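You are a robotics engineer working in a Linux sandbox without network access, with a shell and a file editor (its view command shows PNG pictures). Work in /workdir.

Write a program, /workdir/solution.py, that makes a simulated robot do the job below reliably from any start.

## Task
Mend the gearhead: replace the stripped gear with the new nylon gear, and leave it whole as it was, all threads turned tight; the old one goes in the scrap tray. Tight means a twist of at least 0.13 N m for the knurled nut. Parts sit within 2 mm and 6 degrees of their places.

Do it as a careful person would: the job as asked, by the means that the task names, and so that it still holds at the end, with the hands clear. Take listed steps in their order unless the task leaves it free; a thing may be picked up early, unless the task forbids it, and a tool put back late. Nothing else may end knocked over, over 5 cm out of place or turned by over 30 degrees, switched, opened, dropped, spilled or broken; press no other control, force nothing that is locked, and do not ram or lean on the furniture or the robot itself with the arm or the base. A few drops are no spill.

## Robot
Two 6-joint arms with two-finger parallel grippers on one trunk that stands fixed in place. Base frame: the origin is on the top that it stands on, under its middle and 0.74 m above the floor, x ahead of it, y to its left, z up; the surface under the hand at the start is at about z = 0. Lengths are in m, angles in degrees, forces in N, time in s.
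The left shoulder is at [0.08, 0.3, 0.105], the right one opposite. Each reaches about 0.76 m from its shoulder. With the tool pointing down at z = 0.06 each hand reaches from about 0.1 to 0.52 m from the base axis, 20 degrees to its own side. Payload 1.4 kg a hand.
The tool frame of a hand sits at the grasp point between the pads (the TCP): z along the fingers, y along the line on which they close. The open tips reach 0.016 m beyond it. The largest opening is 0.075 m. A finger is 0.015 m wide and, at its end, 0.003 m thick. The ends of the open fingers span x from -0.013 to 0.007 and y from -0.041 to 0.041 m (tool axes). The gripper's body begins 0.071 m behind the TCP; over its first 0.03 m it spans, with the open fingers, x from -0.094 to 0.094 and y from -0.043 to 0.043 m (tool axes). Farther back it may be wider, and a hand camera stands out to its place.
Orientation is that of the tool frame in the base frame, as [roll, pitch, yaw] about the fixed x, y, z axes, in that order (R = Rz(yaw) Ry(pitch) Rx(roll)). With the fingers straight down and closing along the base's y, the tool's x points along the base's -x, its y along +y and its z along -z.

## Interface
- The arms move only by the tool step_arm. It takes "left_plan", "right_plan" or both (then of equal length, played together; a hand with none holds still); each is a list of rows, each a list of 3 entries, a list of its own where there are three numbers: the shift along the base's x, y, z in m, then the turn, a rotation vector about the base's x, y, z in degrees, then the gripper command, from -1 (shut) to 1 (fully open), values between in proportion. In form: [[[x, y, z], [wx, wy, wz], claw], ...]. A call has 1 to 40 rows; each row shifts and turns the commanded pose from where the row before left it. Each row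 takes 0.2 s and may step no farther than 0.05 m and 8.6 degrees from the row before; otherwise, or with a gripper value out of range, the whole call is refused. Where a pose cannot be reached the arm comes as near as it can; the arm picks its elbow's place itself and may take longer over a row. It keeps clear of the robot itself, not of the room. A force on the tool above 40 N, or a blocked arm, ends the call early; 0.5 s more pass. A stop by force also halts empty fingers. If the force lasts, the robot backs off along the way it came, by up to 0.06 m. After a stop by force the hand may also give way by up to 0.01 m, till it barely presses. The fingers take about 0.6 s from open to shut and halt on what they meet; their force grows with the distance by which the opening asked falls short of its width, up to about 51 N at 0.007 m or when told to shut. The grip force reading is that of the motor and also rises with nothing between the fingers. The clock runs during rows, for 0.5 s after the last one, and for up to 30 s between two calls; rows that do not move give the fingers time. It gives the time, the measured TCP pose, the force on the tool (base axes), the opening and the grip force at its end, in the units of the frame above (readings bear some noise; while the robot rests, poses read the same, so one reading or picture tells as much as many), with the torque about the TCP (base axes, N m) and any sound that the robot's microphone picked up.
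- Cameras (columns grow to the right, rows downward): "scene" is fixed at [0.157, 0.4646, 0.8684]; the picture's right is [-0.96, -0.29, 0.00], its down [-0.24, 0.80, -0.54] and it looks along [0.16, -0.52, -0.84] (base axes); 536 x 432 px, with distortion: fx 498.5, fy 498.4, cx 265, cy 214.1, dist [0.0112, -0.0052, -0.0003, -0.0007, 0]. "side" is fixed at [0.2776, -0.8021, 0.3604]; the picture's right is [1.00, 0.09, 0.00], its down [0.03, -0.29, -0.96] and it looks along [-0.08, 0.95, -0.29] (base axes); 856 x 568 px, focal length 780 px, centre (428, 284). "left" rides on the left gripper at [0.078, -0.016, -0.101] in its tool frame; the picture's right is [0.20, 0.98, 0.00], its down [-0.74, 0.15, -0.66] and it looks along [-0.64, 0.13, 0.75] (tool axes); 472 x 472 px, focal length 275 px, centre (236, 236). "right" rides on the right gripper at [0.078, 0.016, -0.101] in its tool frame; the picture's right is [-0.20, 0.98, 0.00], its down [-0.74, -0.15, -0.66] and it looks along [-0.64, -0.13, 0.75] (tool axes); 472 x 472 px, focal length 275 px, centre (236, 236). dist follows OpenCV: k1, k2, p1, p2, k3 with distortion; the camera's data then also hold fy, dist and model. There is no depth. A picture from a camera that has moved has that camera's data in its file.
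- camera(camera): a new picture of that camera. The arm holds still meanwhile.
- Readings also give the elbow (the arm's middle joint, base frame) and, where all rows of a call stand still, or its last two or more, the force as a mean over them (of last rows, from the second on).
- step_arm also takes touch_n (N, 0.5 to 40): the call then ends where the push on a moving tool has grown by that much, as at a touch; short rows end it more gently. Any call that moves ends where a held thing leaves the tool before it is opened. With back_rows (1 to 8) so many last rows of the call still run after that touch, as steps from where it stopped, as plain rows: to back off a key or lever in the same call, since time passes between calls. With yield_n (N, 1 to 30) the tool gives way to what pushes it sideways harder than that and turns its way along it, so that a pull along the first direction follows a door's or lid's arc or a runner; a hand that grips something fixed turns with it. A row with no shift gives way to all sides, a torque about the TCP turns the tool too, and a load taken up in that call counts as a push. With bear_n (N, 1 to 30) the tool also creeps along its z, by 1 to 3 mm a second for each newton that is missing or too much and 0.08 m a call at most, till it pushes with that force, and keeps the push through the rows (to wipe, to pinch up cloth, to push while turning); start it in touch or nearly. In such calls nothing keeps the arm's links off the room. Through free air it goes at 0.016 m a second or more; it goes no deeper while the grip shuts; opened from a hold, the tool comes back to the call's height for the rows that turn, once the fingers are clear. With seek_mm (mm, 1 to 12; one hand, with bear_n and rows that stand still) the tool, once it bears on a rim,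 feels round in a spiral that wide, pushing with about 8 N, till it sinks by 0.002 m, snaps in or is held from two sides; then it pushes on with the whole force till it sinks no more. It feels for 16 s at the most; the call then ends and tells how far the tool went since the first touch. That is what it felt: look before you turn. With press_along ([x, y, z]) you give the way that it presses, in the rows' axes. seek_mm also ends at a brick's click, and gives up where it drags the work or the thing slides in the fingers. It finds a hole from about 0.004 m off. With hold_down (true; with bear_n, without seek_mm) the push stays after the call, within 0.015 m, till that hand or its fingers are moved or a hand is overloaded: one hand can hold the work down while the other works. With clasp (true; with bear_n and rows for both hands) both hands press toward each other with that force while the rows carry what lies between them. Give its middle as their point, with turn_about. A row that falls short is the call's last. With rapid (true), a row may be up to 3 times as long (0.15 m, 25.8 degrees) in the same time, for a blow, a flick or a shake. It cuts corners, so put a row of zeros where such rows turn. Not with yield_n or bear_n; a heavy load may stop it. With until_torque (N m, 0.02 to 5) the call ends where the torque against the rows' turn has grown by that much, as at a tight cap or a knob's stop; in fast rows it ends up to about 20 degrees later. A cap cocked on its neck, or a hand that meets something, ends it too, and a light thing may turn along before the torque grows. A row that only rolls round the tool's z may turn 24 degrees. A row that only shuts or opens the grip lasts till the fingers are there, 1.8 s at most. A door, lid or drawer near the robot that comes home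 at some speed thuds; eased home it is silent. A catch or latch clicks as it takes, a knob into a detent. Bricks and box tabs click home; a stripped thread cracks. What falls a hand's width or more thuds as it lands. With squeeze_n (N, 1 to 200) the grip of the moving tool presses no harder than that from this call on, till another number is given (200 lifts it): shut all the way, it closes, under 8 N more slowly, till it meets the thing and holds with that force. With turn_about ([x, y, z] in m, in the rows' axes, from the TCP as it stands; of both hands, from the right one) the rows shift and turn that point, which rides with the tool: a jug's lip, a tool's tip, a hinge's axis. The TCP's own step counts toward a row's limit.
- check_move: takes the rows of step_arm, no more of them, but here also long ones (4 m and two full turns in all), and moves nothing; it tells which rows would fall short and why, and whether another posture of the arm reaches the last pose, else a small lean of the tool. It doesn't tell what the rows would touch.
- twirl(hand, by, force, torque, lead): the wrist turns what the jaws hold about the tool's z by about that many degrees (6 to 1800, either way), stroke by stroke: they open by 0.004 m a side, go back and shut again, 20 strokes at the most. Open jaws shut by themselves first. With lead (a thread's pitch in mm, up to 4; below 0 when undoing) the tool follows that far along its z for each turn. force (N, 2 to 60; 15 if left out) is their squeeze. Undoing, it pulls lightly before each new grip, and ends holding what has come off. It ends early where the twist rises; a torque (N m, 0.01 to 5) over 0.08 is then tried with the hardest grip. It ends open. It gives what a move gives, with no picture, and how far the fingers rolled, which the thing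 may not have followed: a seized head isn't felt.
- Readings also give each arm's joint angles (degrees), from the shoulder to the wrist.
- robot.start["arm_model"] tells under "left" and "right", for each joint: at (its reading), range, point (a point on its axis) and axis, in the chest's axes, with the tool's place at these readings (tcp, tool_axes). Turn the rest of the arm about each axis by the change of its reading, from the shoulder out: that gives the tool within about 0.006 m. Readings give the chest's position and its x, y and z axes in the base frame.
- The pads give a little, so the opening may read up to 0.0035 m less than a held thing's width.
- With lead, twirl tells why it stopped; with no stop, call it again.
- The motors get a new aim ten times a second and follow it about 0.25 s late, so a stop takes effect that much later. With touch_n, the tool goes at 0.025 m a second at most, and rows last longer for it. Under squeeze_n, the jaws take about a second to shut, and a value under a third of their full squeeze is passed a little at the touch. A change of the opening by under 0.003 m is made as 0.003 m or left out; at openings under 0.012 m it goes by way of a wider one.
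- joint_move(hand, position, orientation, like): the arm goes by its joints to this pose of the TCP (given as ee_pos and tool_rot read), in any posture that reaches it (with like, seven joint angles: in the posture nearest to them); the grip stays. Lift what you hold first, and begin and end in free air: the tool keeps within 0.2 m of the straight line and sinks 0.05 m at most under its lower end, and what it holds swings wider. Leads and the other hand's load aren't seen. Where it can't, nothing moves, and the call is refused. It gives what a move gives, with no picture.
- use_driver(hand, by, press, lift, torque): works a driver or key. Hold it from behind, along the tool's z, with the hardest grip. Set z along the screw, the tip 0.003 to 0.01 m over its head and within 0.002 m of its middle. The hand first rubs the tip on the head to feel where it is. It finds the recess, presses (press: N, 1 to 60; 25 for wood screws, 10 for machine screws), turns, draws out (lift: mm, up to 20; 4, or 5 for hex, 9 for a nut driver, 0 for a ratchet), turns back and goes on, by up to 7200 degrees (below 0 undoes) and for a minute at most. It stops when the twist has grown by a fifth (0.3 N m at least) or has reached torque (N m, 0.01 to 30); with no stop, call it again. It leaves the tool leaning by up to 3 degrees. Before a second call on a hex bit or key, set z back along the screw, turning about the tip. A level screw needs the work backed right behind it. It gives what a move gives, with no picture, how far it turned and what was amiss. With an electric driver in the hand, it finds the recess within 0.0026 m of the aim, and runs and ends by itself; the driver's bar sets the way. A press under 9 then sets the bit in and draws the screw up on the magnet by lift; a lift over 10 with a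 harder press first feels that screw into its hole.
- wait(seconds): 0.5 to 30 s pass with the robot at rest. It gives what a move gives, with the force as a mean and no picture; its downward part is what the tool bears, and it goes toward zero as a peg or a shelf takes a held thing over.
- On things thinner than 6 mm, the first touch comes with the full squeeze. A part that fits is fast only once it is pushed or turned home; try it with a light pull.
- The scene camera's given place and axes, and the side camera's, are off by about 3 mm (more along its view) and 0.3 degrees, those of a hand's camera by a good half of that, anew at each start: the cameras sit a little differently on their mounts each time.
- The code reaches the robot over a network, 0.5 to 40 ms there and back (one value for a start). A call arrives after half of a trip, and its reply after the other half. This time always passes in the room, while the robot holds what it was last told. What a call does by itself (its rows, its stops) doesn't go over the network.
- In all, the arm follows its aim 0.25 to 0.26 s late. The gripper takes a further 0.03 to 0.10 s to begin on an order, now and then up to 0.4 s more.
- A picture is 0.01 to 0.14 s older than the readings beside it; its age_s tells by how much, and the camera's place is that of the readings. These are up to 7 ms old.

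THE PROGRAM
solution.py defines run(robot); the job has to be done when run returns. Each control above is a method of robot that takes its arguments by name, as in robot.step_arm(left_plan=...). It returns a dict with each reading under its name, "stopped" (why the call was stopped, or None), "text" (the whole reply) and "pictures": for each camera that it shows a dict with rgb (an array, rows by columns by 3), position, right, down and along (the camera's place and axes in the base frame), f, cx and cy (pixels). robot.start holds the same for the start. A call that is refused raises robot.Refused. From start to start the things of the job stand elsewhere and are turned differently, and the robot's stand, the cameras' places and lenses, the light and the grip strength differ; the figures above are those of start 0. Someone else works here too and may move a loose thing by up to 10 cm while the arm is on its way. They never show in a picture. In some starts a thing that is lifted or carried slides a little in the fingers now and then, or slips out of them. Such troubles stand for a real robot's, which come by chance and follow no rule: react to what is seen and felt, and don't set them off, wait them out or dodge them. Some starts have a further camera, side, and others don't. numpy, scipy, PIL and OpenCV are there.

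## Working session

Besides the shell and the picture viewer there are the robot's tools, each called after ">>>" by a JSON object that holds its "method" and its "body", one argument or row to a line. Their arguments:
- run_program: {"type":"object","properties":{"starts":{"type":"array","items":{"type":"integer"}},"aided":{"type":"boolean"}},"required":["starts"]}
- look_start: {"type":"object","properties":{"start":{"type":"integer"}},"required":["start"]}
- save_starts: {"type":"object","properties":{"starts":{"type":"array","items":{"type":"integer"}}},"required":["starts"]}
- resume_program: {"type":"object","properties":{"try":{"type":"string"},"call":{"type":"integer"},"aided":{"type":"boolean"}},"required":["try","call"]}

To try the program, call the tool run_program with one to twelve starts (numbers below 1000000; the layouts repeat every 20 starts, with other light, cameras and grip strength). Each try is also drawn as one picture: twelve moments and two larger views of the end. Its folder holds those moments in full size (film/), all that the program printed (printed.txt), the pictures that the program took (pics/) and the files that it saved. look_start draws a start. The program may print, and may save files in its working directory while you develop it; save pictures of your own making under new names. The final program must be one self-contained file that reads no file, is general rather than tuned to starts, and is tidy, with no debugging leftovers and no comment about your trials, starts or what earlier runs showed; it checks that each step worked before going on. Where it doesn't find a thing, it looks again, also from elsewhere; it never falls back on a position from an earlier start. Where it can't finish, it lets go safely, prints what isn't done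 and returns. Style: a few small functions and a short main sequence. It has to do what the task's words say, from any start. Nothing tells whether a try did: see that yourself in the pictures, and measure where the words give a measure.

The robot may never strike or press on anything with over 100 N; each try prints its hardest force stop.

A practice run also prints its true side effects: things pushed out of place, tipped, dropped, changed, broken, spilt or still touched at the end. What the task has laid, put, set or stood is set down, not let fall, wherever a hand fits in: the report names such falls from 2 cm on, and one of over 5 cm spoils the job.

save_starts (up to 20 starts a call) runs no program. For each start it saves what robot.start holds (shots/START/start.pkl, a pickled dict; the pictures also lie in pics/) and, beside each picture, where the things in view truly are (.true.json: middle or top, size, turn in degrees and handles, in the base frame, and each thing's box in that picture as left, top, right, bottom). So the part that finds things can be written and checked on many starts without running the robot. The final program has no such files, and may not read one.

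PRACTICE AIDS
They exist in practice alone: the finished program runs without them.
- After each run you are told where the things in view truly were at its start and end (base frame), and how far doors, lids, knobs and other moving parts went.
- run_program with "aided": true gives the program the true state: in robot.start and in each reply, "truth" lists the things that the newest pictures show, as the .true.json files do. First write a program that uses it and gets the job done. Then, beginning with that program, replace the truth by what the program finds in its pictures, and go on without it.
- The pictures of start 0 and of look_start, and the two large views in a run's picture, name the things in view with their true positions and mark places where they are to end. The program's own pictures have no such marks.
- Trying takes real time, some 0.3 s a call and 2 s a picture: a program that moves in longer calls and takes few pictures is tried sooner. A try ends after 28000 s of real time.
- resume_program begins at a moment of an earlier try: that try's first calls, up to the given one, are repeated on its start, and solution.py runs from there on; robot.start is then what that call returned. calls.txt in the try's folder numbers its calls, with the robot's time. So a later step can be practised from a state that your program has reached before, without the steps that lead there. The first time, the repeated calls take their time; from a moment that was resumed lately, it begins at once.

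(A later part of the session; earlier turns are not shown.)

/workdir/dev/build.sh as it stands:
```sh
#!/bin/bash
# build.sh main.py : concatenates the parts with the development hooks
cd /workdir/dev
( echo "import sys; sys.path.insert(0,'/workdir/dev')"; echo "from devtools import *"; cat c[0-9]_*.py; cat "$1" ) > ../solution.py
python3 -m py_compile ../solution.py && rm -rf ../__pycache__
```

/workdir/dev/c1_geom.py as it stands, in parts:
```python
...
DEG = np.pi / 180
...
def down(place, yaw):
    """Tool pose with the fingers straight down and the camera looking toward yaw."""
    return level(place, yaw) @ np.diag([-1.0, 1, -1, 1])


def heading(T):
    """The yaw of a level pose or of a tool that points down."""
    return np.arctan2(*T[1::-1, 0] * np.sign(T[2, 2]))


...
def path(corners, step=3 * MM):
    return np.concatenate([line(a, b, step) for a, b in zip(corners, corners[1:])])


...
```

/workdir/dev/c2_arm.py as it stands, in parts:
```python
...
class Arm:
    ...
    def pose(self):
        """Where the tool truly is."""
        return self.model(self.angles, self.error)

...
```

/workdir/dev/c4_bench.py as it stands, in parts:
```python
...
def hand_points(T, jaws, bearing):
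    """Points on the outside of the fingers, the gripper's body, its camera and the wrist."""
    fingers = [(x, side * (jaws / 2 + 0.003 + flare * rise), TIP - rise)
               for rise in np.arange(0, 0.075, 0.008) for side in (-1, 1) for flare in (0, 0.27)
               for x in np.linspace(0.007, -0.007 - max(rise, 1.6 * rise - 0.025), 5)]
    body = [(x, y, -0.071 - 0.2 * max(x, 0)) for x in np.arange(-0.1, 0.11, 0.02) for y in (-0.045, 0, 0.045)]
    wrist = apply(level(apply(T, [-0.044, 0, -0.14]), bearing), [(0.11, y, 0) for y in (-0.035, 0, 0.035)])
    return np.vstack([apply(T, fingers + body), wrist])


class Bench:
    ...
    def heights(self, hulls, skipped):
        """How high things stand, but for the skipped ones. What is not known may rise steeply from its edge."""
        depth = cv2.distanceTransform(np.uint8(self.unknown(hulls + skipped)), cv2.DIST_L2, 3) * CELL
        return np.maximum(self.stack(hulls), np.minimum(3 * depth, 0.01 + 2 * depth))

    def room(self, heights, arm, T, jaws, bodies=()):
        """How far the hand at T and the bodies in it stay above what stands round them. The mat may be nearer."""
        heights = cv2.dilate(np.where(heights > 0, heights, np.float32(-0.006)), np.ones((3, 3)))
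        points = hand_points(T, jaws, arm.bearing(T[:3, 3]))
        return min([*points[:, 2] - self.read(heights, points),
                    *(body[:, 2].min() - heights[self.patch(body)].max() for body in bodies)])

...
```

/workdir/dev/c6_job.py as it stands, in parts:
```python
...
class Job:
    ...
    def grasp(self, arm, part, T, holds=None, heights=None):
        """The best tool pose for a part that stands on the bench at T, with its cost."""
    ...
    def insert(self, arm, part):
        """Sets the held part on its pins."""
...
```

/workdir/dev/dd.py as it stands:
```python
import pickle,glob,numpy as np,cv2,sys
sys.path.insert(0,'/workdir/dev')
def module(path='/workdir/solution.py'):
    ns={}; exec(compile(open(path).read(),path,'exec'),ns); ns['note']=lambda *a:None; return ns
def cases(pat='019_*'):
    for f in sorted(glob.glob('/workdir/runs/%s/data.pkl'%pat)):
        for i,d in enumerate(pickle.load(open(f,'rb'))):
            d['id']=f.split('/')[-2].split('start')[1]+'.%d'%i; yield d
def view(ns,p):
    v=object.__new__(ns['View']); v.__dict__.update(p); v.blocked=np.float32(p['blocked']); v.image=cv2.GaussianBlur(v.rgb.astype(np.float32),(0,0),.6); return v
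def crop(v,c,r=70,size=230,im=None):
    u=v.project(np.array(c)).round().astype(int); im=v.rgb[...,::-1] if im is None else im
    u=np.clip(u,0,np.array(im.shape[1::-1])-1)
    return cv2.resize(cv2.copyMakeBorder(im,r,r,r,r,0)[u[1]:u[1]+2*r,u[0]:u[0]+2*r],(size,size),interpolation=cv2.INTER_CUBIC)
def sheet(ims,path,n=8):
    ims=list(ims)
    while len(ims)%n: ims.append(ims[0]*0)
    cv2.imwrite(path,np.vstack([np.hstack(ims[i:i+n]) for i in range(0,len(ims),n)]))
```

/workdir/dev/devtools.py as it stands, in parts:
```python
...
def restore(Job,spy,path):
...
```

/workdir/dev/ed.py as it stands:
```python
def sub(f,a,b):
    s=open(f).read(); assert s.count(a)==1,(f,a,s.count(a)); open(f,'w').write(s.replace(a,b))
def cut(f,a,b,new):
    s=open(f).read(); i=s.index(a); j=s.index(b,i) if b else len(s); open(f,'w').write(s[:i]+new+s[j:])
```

```bash
cd /workdir; (python3 dev/fake.py 0 1 2 3 4 5 6 7 8 9 > /tmp/f1.txt 2>&1 &  python3 dev/fake.py 10 11 12 13 14 15 16 17 18 19 > /tmp/f2.txt 2>&1; wait); cat /tmp/f1.txt /tmp/f2.txt | cut -c1-160; cd /tmp; python3 - <<'E'
import sys; sys.path.insert(0,'/workdir/dev')
from dd import *
import devtools
ns=module(); globals().update({k:v for k,v in ns.items() if not k.startswith('__') and k not in('run','log','load','save')})
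class Rb: pass
r=Rb(); job=devtools.restore(Job,r,'021_start108/cp11'); arm=job.arms[0]; nut=job.nuts[1]; H=job.heights(nut)
for g in range(-100,101,15):
    T=down(nut.pose[:3,3]+[0,0,.0215],g*DEG); print(g,round(1000*job.bench.room(H,arm,T,.0315)),end=' | ')
print(heading(job.grasp(arm,nut,nut.pose)[1])/DEG)
E
```

```text
0 sim 752 pics 65 lean 5 cpu 14.8 nut:r0 nut:r0 nut:r0 nut:r0 cov:r0 out:r0 str:r0 str:l0 >new:r0 >out:r0 >cov:r0 >nut:r0 >nut:r0 >nut:r0 >nut:r0
1 sim 754 pics 64 lean 8 cpu 15.3 nut:r0 nut:r0 nut:r0 nut:r0 cov:r0 out:r0 str:r0 str:l0 >new:r0 >out:r0 >cov:r0 >nut:r0 >nut:r0 >nut:r0 >nut:r0
2 sim 758 pics 65 lean 5 cpu 12.3 nut:l0 nut:l0 nut:r0 nut:r0 cov:r0 out:r0 str:r0 str:l0 >new:r0 >out:r0 >cov:r0 >nut:l0 >nut:l0 >nut:r0 >nut:r0
3 sim 759 pics 65 lean 5 cpu 18.0 nut:r0 nut:r0 nut:r0 nut:r0 cov:r0 out:r0 str:r0 str:l0 >new:r0 >out:r0 >cov:r0 >nut:r0 >nut:r0 >nut:r0 >nut:r4
4 sim 755 pics 65 lean 0 cpu 13.0 nut:r0 nut:r0 nut:l0 nut:l0 cov:r0 out:r0 str:r0 str:l0 >new:r0 >out:r0 >cov:r0 >nut:r0 >nut:r0 >nut:l0 >nut:l0
5 sim 750 pics 63 lean 5 cpu 16.4 nut:r0 nut:r0 nut:r0 nut:r0 cov:r0 out:r0 str:r0 str:l0 >new:r0 >out:r0 >cov:r0 >nut:r0 >nut:r0 >nut:r0 >nut:r0
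6 sim 755 pics 65 lean 5 cpu 16.0 nut:r0 nut:r0 nut:r0 nut:r0 cov:r0 out:r0 str:r0 str:l0 >new:r0 >out:r0 >cov:r0 >nut:r3 >nut:r0 >nut:r0 >nut:r0
7 HUNT scrap tray sim 756 pics 65 lean 5 cpu 13.3 nut:r0 nut:r0 nut:r0 nut:r0 cov:r0 out:r0 str:r0 str:l0 >new:r0 >out:r0 >cov:r0 >nut:r0 >nut:r0 >nut:r0 >nut:r
8 sim 744 pics 65 lean 5 cpu 13.5 nut:r0 nut:r0 nut:r0 nut:r0 cov:r0 out:r0 str:r0 str:l0 >new:r0 >out:r0 >cov:r0 >nut:r0 >nut:r0 >nut:r0 >nut:r0
9 sim 747 pics 65 lean 5 cpu 13.4 nut:r0 nut:r0 nut:r0 nut:r0 cov:r0 out:r0 str:r0 str:l0 >new:r0 >out:r0 >cov:r0 >nut:r0 >nut:r0 >nut:r0 >nut:r0
10 sim 760 pics 65 lean 0 cpu 13.6 nut:r0 nut:r0 nut:l0 nut:l0 cov:r0 out:r0 str:r0 str:l0 >new:r0 >out:r0 >cov:r0 >nut:r0 >nut:r0 >nut:l0 >nut:l0
11 sim 760 pics 65 lean 5 cpu 16.2 nut:r0 nut:r0 nut:r0 nut:r0 cov:r0 out:r0 str:r0 str:l0 >new:r0 >out:r0 >cov:r0 >nut:r4 >nut:r0 >nut:r0 >nut:r0
12 sim 756 pics 65 lean 5 cpu 12.2 nut:r0 nut:r0 nut:l0 nut:l0 cov:r0 out:r0 str:r0 str:l0 >new:r0 >out:r0 >cov:r0 >nut:r0 >nut:r0 >nut:l0 >nut:l0
13 sim 755 pics 65 lean 5 cpu 16.6 nut:r0 nut:r0 nut:r0 nut:r0 cov:r0 out:r0 str:r0 str:l0 >new:r0 >out:r0 >cov:r0 >nut:r0 >nut:r0 >nut:r0 >nut:r0
14 sim 747 pics 65 lean 5 cpu 15.3 nut:r0 nut:r0 nut:r0 nut:r0 cov:r0 out:r0 str:r0 str:l0 >new:r0 >out:r0 >cov:r0 >nut:r0 >nut:r0 >nut:r0 >nut:r0
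15 sim 750 pics 64 lean 11 cpu 13.4 nut:r0 nut:r0 nut:l0 nut:l0 cov:r0 out:r0 str:r0 str:l0 >new:r0 >out:r0 >cov:r0 >nut:r0 >nut:r0 >nut:l0 >nut:l0
16 sim 751 pics 65 lean 5 cpu 16.5 nut:r0 nut:r0 nut:r0 nut:r0 cov:r0 out:r0 str:r0 str:l0 >new:r0 >out:r0 >cov:r0 >nut:r0 >nut:r0 >nut:r0 >nut:r0
17 sim 749 pics 65 lean 5 cpu 15.1 nut:r0 nut:r0 nut:r0 nut:r0 cov:r0 out:r0 str:r0 str:l0 >new:r0 >out:r0 >cov:r0 >nut:r0 >nut:r0 >nut:r0 >nut:r0
18 sim 766 pics 65 lean 3 cpu 12.0 nut:l0 nut:l0 nut:r0 nut:r0 cov:r0 out:r0 str:r0 str:l0 >new:r0 >out:r0 >cov:r0 >nut:l0 >nut:l0 >nut:r0 >nut:r0
19 sim 738 pics 65 lean 5 cpu 12.5 nut:r0 nut:r0 nut:r0 nut:r0 cov:r0 out:r0 str:r0 str:l0 >new:r0 >out:r0 >cov:r0 >nut:r0 >nut:r0 >nut:r0 >nut:r0
-100 12 | -85 12 | -70 12 | -55 12 | -40 12 | -25 12 | -10 -4 | 5 -12 | 20 -12 | 35 -4 | 50 -12 | 65 -20 | 80 9 | 95 12 | -15.006770402755608
```

```bash
cd /workdir/dev; python3 - <<'E'
from ed import *
sub('c4_bench.py','for flare in (0, 0.27)','for flare in (0, 0.2, 0.4)')
cut('m3.py','PLANS = ','def run','''PLANS = {106: [(0, .7), (2, .3)], 113: [(4, .3), (9, .55)], 114: [(9, .9), (5, .6)], 116: [(4, .15), (8, .95)], 117: [(9, .4), (8, .7)]}
''')
E
bash build.sh m3.py; cd /workdir; (python3 dev/fake.py 3 6 15 > /tmp/f1.txt 2>&1 &  python3 dev/fake.py 1 4 18 > /tmp/f2.txt 2>&1; wait); cat /tmp/f1.txt /tmp/f2.txt | cut -c1-160
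```

```text
3 sim 759 pics 65 lean 5 cpu 16.5 nut:r0 nut:r0 nut:r0 nut:r0 cov:r0 out:r0 str:r0 str:l0 >new:r0 >out:r0 >cov:r0 >nut:r0 >nut:r0 >nut:r0 >nut:r4
6 sim 755 pics 65 lean 5 cpu 14.2 nut:r0 nut:r0 nut:r0 nut:r0 cov:r0 out:r0 str:r0 str:l0 >new:r0 >out:r0 >cov:r0 >nut:r3 >nut:r0 >nut:r0 >nut:r0
15 sim 749 pics 64 lean 11 cpu 12.1 nut:r0 nut:r0 nut:l0 nut:l0 cov:r0 out:r0 str:r0 str:l0 >new:r0 >out:r0 >cov:r0 >nut:r0 >nut:r0 >nut:l0 >nut:l0
1 sim 754 pics 64 lean 8 cpu 14.1 nut:r0 nut:r0 nut:r0 nut:r0 cov:r0 out:r0 str:r0 str:l0 >new:r0 >out:r0 >cov:r0 >nut:r0 >nut:r0 >nut:r0 >nut:r0
4 sim 754 pics 65 lean 0 cpu 12.1 nut:r0 nut:r0 nut:l0 nut:l0 cov:r0 out:r0 str:r0 str:l0 >new:r0 >out:r0 >cov:r0 >nut:r0 >nut:r0 >nut:l0 >nut:l0
18 sim 766 pics 65 lean 3 cpu 12.9 nut:l0 nut:l0 nut:r0 nut:r0 cov:r0 out:r0 str:r0 str:l0 >new:r0 >out:r0 >cov:r0 >nut:l0 >nut:l0 >nut:r0 >nut:r0
```

>>> {"method": "run_program", "body": {
  "starts": [106,111,113,114,116,117,120,121,122,123,125,126],
  "aided": true
}}

```text
start 106: the program ran to its end; ended at 238 s after 187 calls; force stops 0; side effects: none; picture: runs/022_start106/film.png
truly, at the start (base frame, m): gearhead cover middle [0.22, -0.13, 0.041], turned -90.0 degrees; new nylon gear middle [0.218, -0.327, 0.008], turned -65.0 degrees; output gear middle [0.22, -0.16, 0.051], turned -90.0 degrees; knurled nut middle [0.2, -0.071, 0.06], turned -90.0 degrees; knurled nut middle [0.24, -0.071, 0.06], turned -90.0 degrees; knurled nut middle [0.2, -0.189, 0.06], turned -90.0 degrees; knurled nut middle [0.239, -0.189, 0.06], turned -90.0 degrees; scrap top [0.227, 0.215, 0.004], turned -109.0 degrees; gearhead leaflet middle [0.467, -0.133, 0.133], turned -74.0 degrees; scrap tray middle [0.227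, 0.215, 0.018], turned -109.0 degrees; parts tray middle [0.29, -0.46, 0.01], turned -90.0 degrees; taped stock carton middle [0.595, -0.58, 0.055], turned -94.0 degrees
truly, at the end (base frame, m): gearhead cover middle [0.22, -0.13, 0.041], turned -90.0 degrees; new nylon gear middle [0.214, -0.327, 0.008], turned -65.0 degrees; output gear middle [0.22, -0.16, 0.051], turned -90.0 degrees; knurled nut middle [0.201, -0.071, 0.06], turned -90.0 degrees; knurled nut middle [0.24, -0.071, 0.06], turned -90.0 degrees; knurled nut middle [0.245, -0.326, 0.009], turned -165.0 degrees; knurled nut middle [0.24, -0.189, 0.06], turned -90.0 degrees; scrap tray middle [0.227, 0.215, 0.018], turned -109.0 degrees; parts tray middle [0.29, -0.46, 0.01], turned -90.0 degrees; gearhead leaflet middle [0.467, -0.133, 0.133], turned -74.0 degrees; taped stock carton middle [0.595, -0.58, 0.055], turned -94.0 degrees
The nut has slipped from the fingers; trying again
The right hand was stopped on its way; trying again
The right hand was stopped on its way; trying again
The right hand was stopped on its way; trying again
The right hand was stopped on its way; trying again
The right hand was stopped on its way; trying again
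Stopped: the nut keeps going wrong. Not done: take off the nut, take off the nut, take off the nut, take off the nut, take off the cover, take off the output gear, take off the stripped gear, put on the new gear, put on the output gear, put on the cover, put on the nut, put on the nut, put on the nut, put on the nut.

start 111: the program ran to its end; ended at 1139 s after 924 calls; force stops 0; side effects: none; picture: runs/022_start111/film.png
truly, at the start (base frame, m): gearhead cover middle [0.22, -0.13, 0.041], turned -90.0 degrees; new nylon gear middle [0.237, -0.266, 0.008], turned 138.0 degrees; output gear middle [0.22, -0.16, 0.051], turned -90.0 degrees; knurled nut middle [0.2, -0.071, 0.06], turned -90.0 degrees; knurled nut middle [0.24, -0.071, 0.06], turned -90.0 degrees; knurled nut middle [0.2, -0.189, 0.06], turned -90.0 degrees; knurled nut middle [0.239, -0.189, 0.06], turned -90.0 degrees; scrap top [0.278, 0.099, 0.004], turned -105.0 degrees; gearhead leaflet middle [0.532, -0.149, 0.133], turned -100.0 degrees; parts tray middle [0.29, -0.46, 0.01], turned -90.0 degrees; scrap tray middle [0.278, 0.099, 0.018], turned -105.0 degrees; taped stock carton middle [0.595, -0.58, 0.055], turned -94.0 degrees
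truly, at the end (base frame, m): gearhead cover middle [0.219, -0.131, 0.041], turned -90.0 degrees; new nylon gear middle [0.22, -0.129, 0.039], turned -131.0 degrees; output gear middle [0.22, -0.16, 0.051], turned -175.0 degrees; knurled nut middle [0.201, -0.071, 0.059], turned 113.0 degrees; knurled nut middle [0.239, -0.071, 0.059], turned 74.0 degrees; knurled nut middle [0.201, -0.189, 0.059], turned 74.0 degrees; knurled nut middle [0.24, -0.189, 0.059], turned 83.0 degrees; stripped gear middle [0.277, 0.099, 0.012], turned -80.0 degrees; scrap top [0.278, 0.099, 0.004], turned -105.0 degrees; parts tray middle [0.29, -0.46, 0.01], turned -90.0 degrees; scrap tray middle [0.278, 0.099, 0.018], turned -105.0 degrees; gearhead leaflet middle [0.534, -0.147, 0.133], turned -100.0 degrees; taped stock carton middle [0.595, -0.58, 0.055], turned -94.0 degrees
The output gear has slipped from the fingers; trying again
The output gear has slipped from the fingers; trying again

start 113: the program ran to its end; ended at 1003 s after 801 calls; force stops 0; side effects: none; picture: runs/022_start113/film.png
truly, at the start (base frame, m): gearhead cover middle [0.27, -0.13, 0.041], turned -90.0 degrees; new nylon gear middle [0.255, -0.001, 0.008], turned 113.0 degrees; output gear middle [0.27, -0.16, 0.051], turned -90.0 degrees; knurled nut middle [0.25, -0.071, 0.06], turned -90.0 degrees; knurled nut middle [0.29, -0.071, 0.06], turned -90.0 degrees; knurled nut middle [0.25, -0.189, 0.06], turned -90.0 degrees; knurled nut middle [0.289, -0.189, 0.06], turned -90.0 degrees; scrap top [0.252, 0.145, 0.004], turned -71.0 degrees; parts tray middle [0.34, -0.46, 0.01], turned -90.0 degrees; scrap tray middle [0.252, 0.145, 0.018], turned -71.0 degrees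; gearhead leaflet middle [0.529, -0.003, 0.133], turned -77.0 degrees; taped stock carton middle [0.645, -0.58, 0.055], turned -94.0 degrees
truly, at the end (base frame, m): gearhead cover middle [0.27, -0.13, 0.041], turned -90.0 degrees; brass gear middle [0.27, -0.1, 0.031], turned -90.0 degrees; new nylon gear middle [0.27, -0.13, 0.039], turned 131.0 degrees; output gear middle [0.27, -0.16, 0.051], turned -95.0 degrees; knurled nut middle [0.251, -0.071, 0.059], turned 94.0 degrees; knurled nut middle [0.29, -0.071, 0.059], turned 92.0 degrees; knurled nut middle [0.251, -0.189, 0.059], turned 95.0 degrees; knurled nut middle [0.29, -0.189, 0.059], turned 86.0 degrees; scrap top [0.252, 0.145, 0.004], turned -71.0 degrees; parts tray middle [0.34, -0.46, 0.01], turned -90.0 degrees; scrap tray middle [0.252, 0.145, 0.018], turned -71.0 degrees; gearhead leaflet middle [0.529, -0.003, 0.133], turned -77.0 degrees
The cover has slipped from the fingers; trying again
The cover has slipped from the fingers; trying again

start 114: the program ran to its end; ended at 913 s after 813 calls; force stops 0; side effects: none; picture: runs/022_start114/film.png
truly, at the start (base frame, m): gearhead cover middle [0.27, -0.13, 0.041], turned -90.0 degrees; new nylon gear middle [0.17, -0.179, 0.008], turned -168.0 degrees; output gear middle [0.27, -0.16, 0.051], turned -90.0 degrees; knurled nut middle [0.25, -0.071, 0.06], turned -90.0 degrees; knurled nut middle [0.29, -0.071, 0.06], turned -90.0 degrees; knurled nut middle [0.25, -0.189, 0.06], turned -90.0 degrees; knurled nut middle [0.289, -0.189, 0.06], turned -90.0 degrees; scrap top [0.287, 0.218, 0.004], turned -115.0 degrees; scrap tray middle [0.287, 0.218, 0.018], turned -115.0 degrees; gearhead leaflet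 middle [0.532, -0.102, 0.133], turned -104.0 degrees; parts tray middle [0.34, -0.46, 0.01], turned -90.0 degrees; taped stock carton middle [0.645, -0.58, 0.055], turned -94.0 degrees
truly, at the end (base frame, m): gearhead cover middle [0.172, -0.102, 0.016], turned -91.0 degrees; brass gear middle [0.27, -0.1, 0.031], turned -90.0 degrees; new nylon gear middle [0.27, -0.129, 0.039], turned -74.0 degrees; output gear middle [0.27, -0.16, 0.051], turned -60.0 degrees; knurled nut middle [0.338, -0.27, 0.007], turned -14.0 degrees; knurled nut middle [0.283, -0.365, 0.007], turned 37.0 degrees; knurled nut middle [0.291, -0.27, 0.007], turned 48.0 degrees; knurled nut middle [0.292, -0.318, 0.007], turned 54.0 degrees; stripped gear middle [0.287, 0.219, 0.012], turned -10.0 degrees; scrap top [0.287, 0.218, 0.004], turned -115.0 degrees; scrap tray middle [0.287, 0.218, 0.018], turned -115.0 degrees; parts tray middle [0.34, -0.46, 0.01], turned -90.0 degrees; gearhead leaflet middle [0.532, -0.102, 0.133], turned -104.0 degrees
The output gear has slipped from the fingers; trying again
The right hand was stopped on its way; trying again
The cover has slipped from the fingers; trying again
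Stopped: the cover cannot be picked up. Not done: put on the cover, put on the nut, put on the nut, put on the nut, put on the nut.

start 116: the program ran to its end; ended at 1141 s after 960 calls; force stops 0; side effects: none; picture: runs/022_start116/film.png
truly, at the start (base frame, m): gearhead cover middle [0.27, -0.08, 0.041], turned -90.0 degrees; new nylon gear middle [0.37, -0.193, 0.008], turned 20.0 degrees; output gear middle [0.27, -0.11, 0.051], turned -90.0 degrees; knurled nut middle [0.25, -0.021, 0.06], turned -90.0 degrees; knurled nut middle [0.29, -0.021, 0.06], turned -90.0 degrees; knurled nut middle [0.25, -0.139, 0.06], turned -90.0 degrees; knurled nut middle [0.289, -0.139, 0.06], turned -90.0 degrees; scrap top [0.216, 0.151, 0.004], turned -65.0 degrees; parts tray middle [0.34, -0.41, 0.01], turned -90.0 degrees; gearhead leaflet middle [0.556, -0.156, 0.133], turned -87.0 degrees; scrap tray middle [0.216, 0.151, 0.018], turned -65.0 degrees; taped stock carton middle [0.645, -0.53, 0.055], turned -94.0 degrees
truly, at the end (base frame, m): gearhead cover middle [0.27, -0.08, 0.041], turned -90.0 degrees; brass gear middle [0.27, -0.05, 0.031], turned -93.0 degrees; new nylon gear middle [0.27, -0.079, 0.039], turned 107.0 degrees; output gear middle [0.27, -0.11, 0.051], turned -6.0 degrees; knurled nut middle [0.251, -0.021, 0.059], turned 103.0 degrees; knurled nut middle [0.29, -0.021, 0.059], turned 88.0 degrees; knurled nut middle [0.251, -0.139, 0.059], turned 87.0 degrees; knurled nut middle [0.29, -0.139, 0.059], turned -103.0 degrees; stripped gear middle [0.216, 0.151, 0.012], turned -65.0 degrees; scrap top [0.216, 0.151, 0.004], turned -65.0 degrees; parts tray middle [0.34, -0.41, 0.01], turned -90.0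 degrees; scrap tray middle [0.216, 0.151, 0.018], turned -65.0 degrees; gearhead leaflet middle [0.556, -0.156, 0.133], turned -87.0 degrees; taped stock carton middle [0.645, -0.53, 0.055], turned -94.0 degrees
The cover has slipped from the fingers; trying again
The output gear has slipped from the fingers; trying again

start 117: the program ran to its end; ended at 772 s after 542 calls; force stops 1, the hardest at 40 N; side effects: none; picture: runs/022_start117/film.png
truly, at the start (base frame, m): gearhead cover middle [0.32, -0.08, 0.041], turned -90.0 degrees; new nylon gear middle [0.353, -0.293, 0.008], turned -92.0 degrees; output gear middle [0.32, -0.11, 0.051], turned -90.0 degrees; knurled nut middle [0.3, -0.021, 0.06], turned -90.0 degrees; knurled nut middle [0.34, -0.021, 0.06], turned -90.0 degrees; knurled nut middle [0.3, -0.139, 0.06], turned -90.0 degrees; knurled nut middle [0.339, -0.139, 0.06], turned -90.0 degrees; parts tray middle [0.39, -0.41, 0.01], turned -90.0 degrees; scrap tray middle [0.351, 0.131, 0.018], turned -92.0 degrees; gearhead leaflet middle [0.533, -0.084, 0.133], turned -91.0 degrees; taped stock carton middle [0.695, -0.53, 0.055], turned -94.0 degrees
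truly, at the end (base frame, m): gearhead cover middle [0.176, -0.107, 0.017], turned -90.0 degrees; brass gear middle [0.32, -0.05, 0.031], turned -90.0 degrees; new nylon gear middle [0.32, -0.079, 0.039], turned -22.0 degrees; output gear middle [0.264, -0.233, 0.017], turned -147.0 degrees; knurled nut middle [0.318, -0.226, 0.007], turned 55.0 degrees; knurled nut middle [0.295, -0.266, 0.007], turned 40.0 degrees; knurled nut middle [0.253, -0.241, 0.007], turned 89.0 degrees; knurled nut middle [0.239, -0.171, 0.007], turned 140.0 degrees; stripped gear middle [0.351, 0.129, 0.012], turned -80.0 degrees; scrap top [0.351, 0.131, 0.004], turned -92.0 degrees; parts tray middle [0.39, -0.41, 0.01], turned -90.0 degrees; scrap tray middle [0.351, 0.131, 0.018], turned -92.0 degrees; gearhead leaflet middle [0.615, -0.085, 0.133], turned -70.0 degrees
The output gear has slipped from the fingers; trying again
The output gear is not in the fingers; trying again
The output gear is not in the fingers; trying again
The right hand was stopped on its way; trying again
The right hand was stopped on its way; trying again
Stopped: the output gear cannot be picked up. Not done: put on the output gear, put on the cover, put on the nut, put on the nut, put on the nut, put on the nut.

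start 120: the program ran to its end; ended at 959 s after 745 calls; force stops 0; side effects: none; picture: runs/022_start120/film.png
truly, at the start (base frame, m): gearhead cover middle [0.32, -0.08, 0.041], turned -90.0 degrees; new nylon gear middle [0.258, -0.239, 0.008], turned -179.0 degrees; output gear middle [0.32, -0.11, 0.051], turned -90.0 degrees; knurled nut middle [0.3, -0.021, 0.06], turned -90.0 degrees; knurled nut middle [0.34, -0.021, 0.06], turned -90.0 degrees; knurled nut middle [0.3, -0.139, 0.06], turned -90.0 degrees; knurled nut middle [0.339, -0.139, 0.06], turned -90.0 degrees; scrap top [0.481, 0.233, 0.004], turned -128.0 degrees; scrap tray middle [0.481, 0.233, 0.018], turned -128.0 degrees; parts tray middle [0.39, -0.41, 0.01], turned -90.0 degrees; gearhead leaflet middle [0.548, -0.09, 0.133], turned -102.0 degrees; taped stock carton middle [0.695, -0.53, 0.055], turned -94.0 degrees
truly, at the end (base frame, m): gearhead cover middle [0.32, -0.08, 0.041], turned -90.0 degrees; new nylon gear middle [0.32, -0.079, 0.039], turned -104.0 degrees; output gear middle [0.32, -0.11, 0.051], turned -97.0 degrees; knurled nut middle [0.301, -0.021, 0.059], turned 98.0 degrees; knurled nut middle [0.34, -0.021, 0.059], turned -31.0 degrees; knurled nut middle [0.301, -0.139, 0.059], turned 88.0 degrees; knurled nut middle [0.34, -0.139, 0.059], turned 77.0 degrees; stripped gear middle [0.482, 0.231, 0.012], turned -56.0 degrees; scrap top [0.481, 0.233, 0.004], turned -128.0 degrees; parts tray middle [0.39, -0.41, 0.01], turned -90.0 degrees; scrap tray middle [0.481, 0.233, 0.018], turned -128.0 degrees; gearhead leaflet middle [0.552, -0.091, 0.133], turned -101.0 degrees

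start 121: the program ran to its end; ended at 937 s after 735 calls; force stops 0; side effects: none; picture: runs/022_start121/film.png
truly, at the start (base frame, m): gearhead cover middle [0.27, -0.08, 0.041], turned -90.0 degrees; new nylon gear middle [0.372, 0.007, 0.008], turned -176.0 degrees; output gear middle [0.27, -0.11, 0.051], turned -90.0 degrees; knurled nut middle [0.25, -0.021, 0.06], turned -90.0 degrees; knurled nut middle [0.29, -0.021, 0.06], turned -90.0 degrees; knurled nut middle [0.25, -0.139, 0.06], turned -90.0 degrees; knurled nut middle [0.289, -0.139, 0.06], turned -90.0 degrees; scrap top [0.209, 0.162, 0.004], turned -56.0 degrees; parts tray middle [0.34, -0.41, 0.01], turned -90.0 degrees; scrap tray middle [0.209, 0.162, 0.018], turned -56.0 degrees; gearhead leaflet middle [0.578, -0.012, 0.133], turned -77.0 degrees; taped stock carton middle [0.645, -0.53, 0.055], turned -94.0 degrees
truly, at the end (base frame, m): gearhead cover middle [0.27, -0.08, 0.041], turned -90.0 degrees; brass gear middle [0.27, -0.051, 0.031], turned -90.0 degrees; new nylon gear middle [0.27, -0.08, 0.039], turned -145.0 degrees; output gear middle [0.27, -0.11, 0.051], turned -92.0 degrees; knurled nut middle [0.251, -0.021, 0.059], turned 122.0 degrees; knurled nut middle [0.289, -0.021, 0.059], turned 104.0 degrees; knurled nut middle [0.251, -0.139, 0.059], turned 91.0 degrees; knurled nut middle [0.29, -0.139, 0.059], turned 84.0 degrees; stripped gear middle [0.213, 0.163, 0.012], turned -55.0 degrees; scrap top [0.209, 0.162, 0.004], turned -56.0 degrees; parts tray middle [0.34, -0.41, 0.01], turned -90.0 degrees; scrap tray middle [0.209, 0.162, 0.018], turned -56.0 degrees; taped stock carton middle [0.645, -0.53, 0.055], turned -94.0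 degrees; gearhead leaflet middle [0.578, -0.012, 0.133], turned -77.0 degrees

start 122: the program ran to its end; ended at 912 s after 698 calls; force stops 0; side effects: none; picture: runs/022_start122/film.png
truly, at the start (base frame, m): gearhead cover middle [0.32, -0.03, 0.041], turned -90.0 degrees; new nylon gear middle [0.277, -0.213, 0.008], turned 15.0 degrees; output gear middle [0.32, -0.06, 0.051], turned -90.0 degrees; knurled nut middle [0.3, 0.029, 0.06], turned -90.0 degrees; knurled nut middle [0.34, 0.029, 0.06], turned -90.0 degrees; knurled nut middle [0.3, -0.089, 0.06], turned -90.0 degrees; knurled nut middle [0.339, -0.089, 0.06], turned -90.0 degrees; scrap top [0.337, 0.3, 0.004], turned -68.0 degrees; scrap tray middle [0.337, 0.3, 0.018], turned -68.0 degrees; parts tray middle [0.39, -0.36, 0.01], turned -90.0 degrees; gearhead leaflet middle [0.627, -0.024, 0.133], turned -75.0 degrees; taped stock carton middle [0.695, -0.48, 0.055], turned -94.0 degrees
truly, at the end (base frame, m): gearhead cover middle [0.32, -0.03, 0.041], turned -90.0 degrees; new nylon gear middle [0.32, -0.029, 0.039], turned 76.0 degrees; output gear middle [0.32, -0.06, 0.051], turned -97.0 degrees; knurled nut middle [0.301, 0.029, 0.059], turned 91.0 degrees; knurled nut middle [0.34, 0.029, 0.059], turned 94.0 degrees; knurled nut middle [0.301, -0.089, 0.059], turned 148.0 degrees; knurled nut middle [0.339, -0.089, 0.059], turned 88.0 degrees; stripped gear middle [0.335, 0.301, 0.012], turned -39.0 degrees; scrap top [0.337, 0.3, 0.004], turned -68.0 degrees; scrap tray middle [0.337, 0.3, 0.018], turned -68.0 degrees; parts tray middle [0.39, -0.36, 0.01], turned -90.0 degrees

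start 123: the program ran to its end; ended at 915 s after 734 calls; force stops 0; side effects: none; picture: runs/022_start123/film.png
truly, at the start (base frame, m): gearhead cover middle [0.22, -0.13, 0.041], turned -90.0 degrees; new nylon gear middle [0.3, -0.22, 0.008], turned -164.0 degrees; output gear middle [0.22, -0.16, 0.051], turned -90.0 degrees; knurled nut middle [0.2, -0.071, 0.06], turned -90.0 degrees; knurled nut middle [0.24, -0.071, 0.06], turned -90.0 degrees; knurled nut middle [0.2, -0.189, 0.06], turned -90.0 degrees; knurled nut middle [0.239, -0.189, 0.06], turned -90.0 degrees; scrap top [0.245, 0.064, 0.004], turned -121.0 degrees; parts tray middle [0.29, -0.46, 0.01], turned -90.0 degrees; scrap tray middle [0.245, 0.064, 0.018], turned -121.0 degrees; gearhead leaflet middle [0.512, -0.017, 0.133], turned -78.0 degrees; taped stock carton middle [0.595, -0.58, 0.055], turned -94.0 degrees
truly, at the end (base frame, m): gearhead cover middle [0.22, -0.131, 0.041], turned -90.0 degrees; brass gear middle [0.22, -0.101, 0.031], turned -90.0 degrees; new nylon gear middle [0.22, -0.129, 0.039], turned -104.0 degrees; output gear middle [0.22, -0.16, 0.051], turned -97.0 degrees; knurled nut middle [0.201, -0.071, 0.059], turned 86.0 degrees; knurled nut middle [0.24, -0.071, 0.059], turned 71.0 degrees; knurled nut middle [0.201, -0.189, 0.059], turned 77.0 degrees; knurled nut middle [0.24, -0.189, 0.059], turned 81.0 degrees; stripped gear middle [0.247, 0.068, 0.012], turned -64.0 degrees; scrap top [0.245, 0.065, 0.004], turned -121.0 degrees; parts tray middle [0.29, -0.46, 0.01], turned -90.0 degrees; scrap tray middle [0.245, 0.065, 0.018], turned -121.0 degrees; gearhead leaflet middle [0.512, -0.017, 0.133], turned -78.0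 degrees; taped stock carton middle [0.595, -0.58, 0.055], turned -94.0 degrees

start 125: the program ran to its end; ended at 921 s after 722 calls; force stops 0; side effects: none; picture: runs/022_start125/film.png
truly, at the start (base frame, m): gearhead cover middle [0.32, -0.13, 0.041], turned -90.0 degrees; new nylon gear middle [0.301, -0.271, 0.008], turned -166.0 degrees; output gear middle [0.32, -0.16, 0.051], turned -90.0 degrees; knurled nut middle [0.3, -0.071, 0.06], turned -90.0 degrees; knurled nut middle [0.34, -0.071, 0.06], turned -90.0 degrees; knurled nut middle [0.3, -0.189, 0.06], turned -90.0 degrees; knurled nut middle [0.339, -0.189, 0.06], turned -90.0 degrees; scrap top [0.426, 0.135, 0.004], turned -74.0 degrees; scrap tray middle [0.426, 0.135, 0.018], turned -74.0 degrees; gearhead leaflet middle [0.563, -0.184, 0.133], turned -93.0 degrees; parts tray middle [0.39, -0.46, 0.01], turned -90.0 degrees; taped stock carton middle [0.695, -0.58, 0.055], turned -94.0 degrees
truly, at the end (base frame, m): gearhead cover middle [0.32, -0.13, 0.041], turned -90.0 degrees; new nylon gear middle [0.32, -0.13, 0.039], turned -76.0 degrees; output gear middle [0.32, -0.16, 0.051], turned -108.0 degrees; knurled nut middle [0.301, -0.071, 0.059], turned 93.0 degrees; knurled nut middle [0.339, -0.071, 0.059], turned 86.0 degrees; knurled nut middle [0.301, -0.189, 0.059], turned 90.0 degrees; knurled nut middle [0.34, -0.189, 0.059], turned 86.0 degrees; stripped gear middle [0.425, 0.135, 0.012], turned -45.0 degrees; scrap top [0.426, 0.135, 0.004], turned -74.0 degrees; parts tray middle [0.39, -0.46, 0.01], turned -90.0 degrees; scrap tray middle [0.426, 0.135, 0.018], turned -74.0 degrees; gearhead leaflet middle [0.563, -0.184, 0.133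], turned -93.0 degrees

start 126: the program ran to its end; ended at 902 s after 698 calls; force stops 0; side effects: none; picture: runs/022_start126/film.png
truly, at the start (base frame, m): gearhead cover middle [0.22, -0.13, 0.041], turned -90.0 degrees; new nylon gear middle [0.218, -0.327, 0.008], turned -65.0 degrees; output gear middle [0.22, -0.16, 0.051], turned -90.0 degrees; knurled nut middle [0.2, -0.071, 0.06], turned -90.0 degrees; knurled nut middle [0.24, -0.071, 0.06], turned -90.0 degrees; knurled nut middle [0.2, -0.189, 0.06], turned -90.0 degrees; knurled nut middle [0.239, -0.189, 0.06], turned -90.0 degrees; scrap top [0.227, 0.215, 0.004], turned -109.0 degrees; gearhead leaflet middle [0.467, -0.133, 0.133], turned -74.0 degrees; scrap tray middle [0.227, 0.215, 0.018], turned -109.0 degrees; parts tray middle [0.29, -0.46, 0.01], turned -90.0 degrees; taped stock carton middle [0.595, -0.58, 0.055], turned -94.0 degrees
truly, at the end (base frame, m): gearhead cover middle [0.22, -0.13, 0.041], turned -90.0 degrees; new nylon gear middle [0.22, -0.13, 0.039], turned 35.0 degrees; output gear middle [0.22, -0.16, 0.051], turned -92.0 degrees; knurled nut middle [0.201, -0.071, 0.059], turned 92.0 degrees; knurled nut middle [0.24, -0.071, 0.059], turned 91.0 degrees; knurled nut middle [0.201, -0.189, 0.059], turned 90.0 degrees; knurled nut middle [0.239, -0.189, 0.059], turned 87.0 degrees; stripped gear middle [0.227, 0.213, 0.012], turned -35.0 degrees; scrap top [0.227, 0.215, 0.004], turned -109.0 degrees; scrap tray middle [0.227, 0.215, 0.018], turned -109.0 degrees; parts tray middle [0.29, -0.46, 0.01], turned -90.0 degrees; gearhead leaflet middle [0.467, -0.133, 0.133], turned -74.0 degrees; taped stock carton middle [0.595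, -0.58, 0.055], turned -94.0 degrees
```

```bash
cd /workdir; cat > dev/ev.sh <<'E'
#!/bin/bash
# ev.sh run from-pattern : the events after a pattern
awk -v p="$2" '/^[0-9]+ /{n=$1} $0~p{f=1} f&&/MISHAP|TROUBLE|LIES|pinch|hunt|@@@|===== |# spot|# take|# set down|# (cover|output gear|nut|new gear|stripped gear) share|stopped in|out of reach|truth:.*('"${3:-xxx}"')/{print n": "$0}' /workdir/runs/$1/log.txt | sed -E 's/knurled //g; s/ +/ /g; s/\[ /[/g' | cut -c1-${W:-190}
E
bash dev/ev.sh 022_start114 "@@@" "cover|output" | head -150
```

```text
255: @@@@@ injected drop of output gear
256: truth: output gear [329, -185, 26] t0 y-108
256: # MISHAP the output gear has slipped from the fingers
260: # output gear share 0.75 n 112 [-0.1 0.2 -0. -0.2 0.2 -4.4] [321.954 -186.429 -0.009] -18.355122907602556
262: # output gear share 0.77 n 107 [-0.7 -0.5 -0. -0.2 0.2 -0.3] [321.811 -186.492 -0.041] -18.37166564754931
265: # take [-0.16 -0.43 -1.4 ]
268: truth: output gear [363, -204, 57] t0 y-75
269: # spot [356. -208. 0.] 0 102
270: truth: output gear [363, -206, 37] t0 y-75
271: truth: output gear [363, -206, 34] t0 y-75
272: truth: output gear [362, -207, 30] t0 y-75
273: truth: output gear [363, -206, 28] t0 y-75
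274: truth: output gear [364, -206, 26] t0 y-75
276: truth: output gear [363, -206, 26] t0 y-75
277: # set down 0.37
278: truth: output gear [364, -206, 26] t0 y-75
278: ===== take off stripped gear
284: # take [-0.34 -0.76 -0.82]
289: # spot [84. -80. 0.] 0 95
297: # set down 0.39
301: # stripped gear share 0.83 n 166 [0.3 0.3 0. -0.1 0.1 4.7] [84.839 -81.084 0.016] 0.3152937990590103
303: # stripped gear share 0.89 n 178 [0.2 0.2 0.1 -0.1 0.1 0.8] [84.665 -81.186 0.066] 0.3618757241032909
308: # take [-0.38 0.68 -0.55]
321: # set down -0.31
324: ===== put on new gear
327: # new gear share 0.97 n 194 [0. -0.3 0.2 0.3 -0. 9.2] [163.383 -181.405 0.156] -77.47503051121056
329: # new gear share 0.99 n 190 [0.1 -0.1 0.2 0.5 -0.5 -2.3] [163.869 -181.173 0.227] -77.60734603398792
331: 331 step r n2 d[0.2 -0.9 -16.7] w[-0.2 0. 0.2] g33.5 -> t472/1183 [169.1 -175.1 34. ] F [-0.8, 0.3, -0.3] Mz -0.02 o33.8 gf0 right hand out of reach, approached as far as the arm can: r
331: # MISHAP the right hand was stopped on its way
335: # new gear share 0.98 n 196 [-0.1 0.3 0.2 -0.1 -0.4 -1.5] [163.518 -181.039 0.152] -77.69053161828057
337: # new gear share 0.97 n 192 [-0.1 0.4 0.3 -0.3 -0.7 3.8] [163.767 -181.24 0.267] -77.47086826035996
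340: # take [-0.55 0.29 -0.07]
364: ===== put on output gear
366: # output gear share 0.69 n 103 [-0.1 -0.2 0. 0.1 -0. -4.9] [356.687 -207.642 0.04 ] 14.981322326968401
366: # output gear share 0.69 n 104 [-0.5 -0.6 0. 0.2 -0.1 -4.8] [356.697 -207.628 0.017] 14.986675091479595
376: # LIES output gear score 0.69 [357. -207. 0.] tilt 0 views 5
376: # pinch 0.25 [352.06 -209. 29.28] [0.36 0.12 -0.92] 0.04 0.0
384: # take [-0.59 -1.06 0.04]
385: truth: output gear [363, -205, 26] t0 y-75
387: truth: output gear [360, -206, 42] t1 y-75
388: truth: output gear [360, -208, 51] t1 y-78
389: # spot [356. -208. 0.] 0 107
390: truth: output gear [364, -207, 38] t0 y-78
391: truth: output gear [364, -206, 36] t1 y-78
392: truth: output gear [363, -206, 32] t0 y-78
393: truth: output gear [363, -206, 29] t0 y-78
394: truth: output gear [363, -206, 26] t0 y-78
398: # set down 0.1
401: # output gear share 0.75 n 112 [-0.6 0.1 0. 0. -0.2 26. ] [356.253 -207.803 0.029] -129.3366887687357
403: # output gear share 0.81 n 120 [0.5 0.4 0. -0.3 0.2 3.4] [356.323 -207.902 0.025] -129.1433973270989
406: # take [0.67 0.02 -1.31]
409: truth: output gear [272, -163, 100] t0 y-58
411: truth: output gear [270, -159, 72] t1 y-57
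412: truth: output gear [269, -159, 66] t1 y-57
413: truth: output gear [269, -159, 64] t0 y-57
415: truth: output gear [269, -159, 63] t0 y-57
416: truth: output gear [269, -159, 63] t0 y-58
417: truth: output gear [269, -159, 64] t0 y-58
418: truth: output gear [270, -160, 64] t0 y-58
420: truth: output gear [270, -161, 64] t0 y-58
421: truth: output gear [269, -162, 62] t0 y-58
422: truth: output gear [269, -162, 62] t1 y-57
424: truth: output gear [269, -161, 62] t0 y-57
427: truth: output gear [270, -160, 60] t1 y-57
428: truth: output gear [270, -160, 54] t0 y-57
429: truth: output gear [270, -160, 51] t0 y-57
431: truth: output gear [270, -160, 51] t1 y-57
437: truth: output gear [270, -160, 51] t0 y-57
437: ===== put on cover
439: # cover share 0.96 n 152 [0.4 1.1 0.2 0.3 0. 1.6] [164.021 -63.846 0.233] 0.08974037876391458
441: # cover share 0.93 n 147 [0.4 1.9 0.3 0.2 0.1 0.5] [164.093 -63.737 0.268] 0.031018426956821766
444: # take [-0.48 0.28 -0.13]
445: truth: gearhead cover [172, -62, 17] t0 y-90
446: @@@@@ injected drop of cover
447: truth: brass gear [270, -100, 31] t0 y-90 | gearhead cover [134, -123, 18] t176 y-81 | new nylon gear [270, -129, 39] t0 y-74 | output gear [270, -160, 51] t0 y-60
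447: # MISHAP the cover has slipped from the fingers
448: truth: gearhead cover [135, -123, 16] t177 y-80
450: # cover share 0.39 n 62 [1.3 0.7 0.1 -0.1 0.3 -18.1] [264.054 -131.218 24.074] 1.0596050738109597
450: # cover share 0.44 n 69 [1.3 0.1 0. 0.2 0.2 -21.3] [264.071 -131.878 27.028] 0.8797092893853208
450: # cover share 0.36 n 57 [0.2 0.5 0. -0.1 0.1 0.8] [262.913 -131.485 30.027] 0.14127565032104233
452: # cover share 0.21 n 27 [-0.6 0.3 0.1 0.1 -0.1 3.2] [129.297 -123.388 0.074] -168.81592644167722
462: # LIES cover score 0.67 [124. -125. 0.] tilt 0 views 5
462: # pinch 0.18 [124.31 -124.58 27.26] [-0. -0. -1.] 0.06 0.0
464: # cover share 0.44 n 70 [-0.2 -0.3 0. -0.3 -0.2 -7.1] [127.995 -122.267 0.007] 9.592952719053743
464: # cover share 0.44 n 70 [0. -0.1 0. -0.3 -0.1 -7.3] [127.999 -122.287 0.011] 9.581794224655043
474: # LIES cover score 1.02 [130. -124. -0.] tilt 0 views 5
474: # pinch 0.17 [129.62 -124.29 26.95] [0. 0. -1.] 0.06 0.0
481: # take [-0.19 0.91 0.47]
482: truth: gearhead cover [136, -123, 16] t177 y-80
484: truth: gearhead cover [136, -122, 54] t177 y-80
485: truth: gearhead cover [169, -106, 43] t176 y-90
486: # spot [164. -104. 0.] 0 525
487: truth: gearhead cover [171, -100, 25] t177 y-91
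488: truth: gearhead cover [171, -100, 23] t177 y-91
489: truth: gearhead cover [171, -101, 21] t177 y-91
490: truth: gearhead cover [170, -102, 17] t177 y-91
491: truth: gearhead cover [171, -101, 16] t177 y-91
494: # set down 0.07
497: # cover share 0.44 n 69 [0.5 0.8 0.1 -0.3 0.1 4.8] [164.429 -100.895 0.052] -179.72639892130874
497: # cover share 0.44 n 69 [0.6 0.3 0.1 -0.2 0.1 4.9] [164.43 -100.868 0.051] -179.7183136134315
507: # LIES cover score 1.02 [165. -103. 0.] tilt 0 views 5
507: # pinch 0.17 [164.98 -102.53 27.25] [-0. -0. -1.] 0.06 0.0
513: # take [0.71 -0.21 -1.15]
516: truth: gearhead cover [171, -100, 53] t177 y-91
517: truth: gearhead cover [170, -103, 43] t177 y-91
518: # spot [164. -104. 0.] 0 525
519: truth: gearhead cover [171, -103, 25] t177 y-91
520: truth: gearhead cover [171, -103, 22] t177 y-91
521: truth: gearhead cover [170, -103, 18] t177 y-91
522: truth: gearhead cover [171, -102, 16] t177 y-91
526: # set down 0.28
537: # LIES cover score 1.03 [165. -104. 1.] tilt 0 views 5
537: # pinch 0.15 [164.88 -103.73 27.57] [-0. -0. -1.] 0.06 0.0
543: # take [-0.78 -0.16 -0.02]
544: truth: gearhead cover [172, -102, 16] t177 y-91
546: truth: gearhead cover [170, -101, 53] t177 y-91
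547: truth: gearhead cover [169, -104, 43] t177 y-91
548: # spot [164. -104. 0.] 0 525
549: truth: gearhead cover [171, -101, 26] t177 y-90
550: truth: gearhead cover [170, -102, 24] t177 y-90
551: truth: gearhead cover [170, -102, 19] t177 y-90
552: truth: gearhead cover [171, -101, 17] t177 y-90
553: truth: gearhead cover [171, -101, 16] t177 y-90
556: # set down 0.89
567: # LIES cover score 1.02 [165. -102. 0.] tilt 0 views 5
567: # pinch 0.16 [164.92 -102.33 27.3 ] [0. -0. -1.] 0.06 0.0
575: # take [-0.57 0.97 0.49]
576: truth: gearhead cover [172, -101, 16] t177 y-90
578: truth: gearhead cover [172, -99, 54] t177 y-90
579: truth: gearhead cover [169, -105, 42] t176 y-91
580: # spot [164. -104. 0.] 0 525
581: truth: gearhead cover [170, -101, 26] t177 y-91
582: truth: gearhead cover [170, -101, 23] t177 y-91
583: truth: gearhead cover [171, -103, 19] t177 y-91
584: truth: gearhead cover [172, -101, 16] t177 y-91
588: # set down 0.6
591: # cover share 0.44 n 69 [0.2 -0.6 -0. -0.2 0. -12.5] [164.635 -100.173 -0.009] 179.28158079434252
591: # cover share 0.44 n 69 [-0.1 -0.5 -0. -0.2 -0.1 -12.5] [164.641 -100.18 -0.01 ] -0.7166835874956986
601: # LIES cover score 1.02 [166. -102. 0.] tilt 0 views 5
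601: # pinch 0.17 [166.45 -102.22 27.22] [-0. -0. -1.] 0.06 0.0
607: # take [0.34 -0.36 -0.57]
608: truth: gearhead cover [173, -101, 16] t177 y-90
610: truth: gearhead cover [174, -100, 53] t177 y-90
611: truth: gearhead cover [169, -104, 43] t176 y-90
612: # spot [164. -104. 0.] 0 525
613: truth: gearhead cover [170, -102, 26] t177 y-90
614: truth: gearhead cover [170, -101, 23] t177 y-90
615: truth: gearhead cover [171, -101, 20] t177 y-90
616: truth: gearhead cover [171, -102, 17] t177 y-90
617: truth: gearhead cover [171, -102, 16] t177 y-90
```

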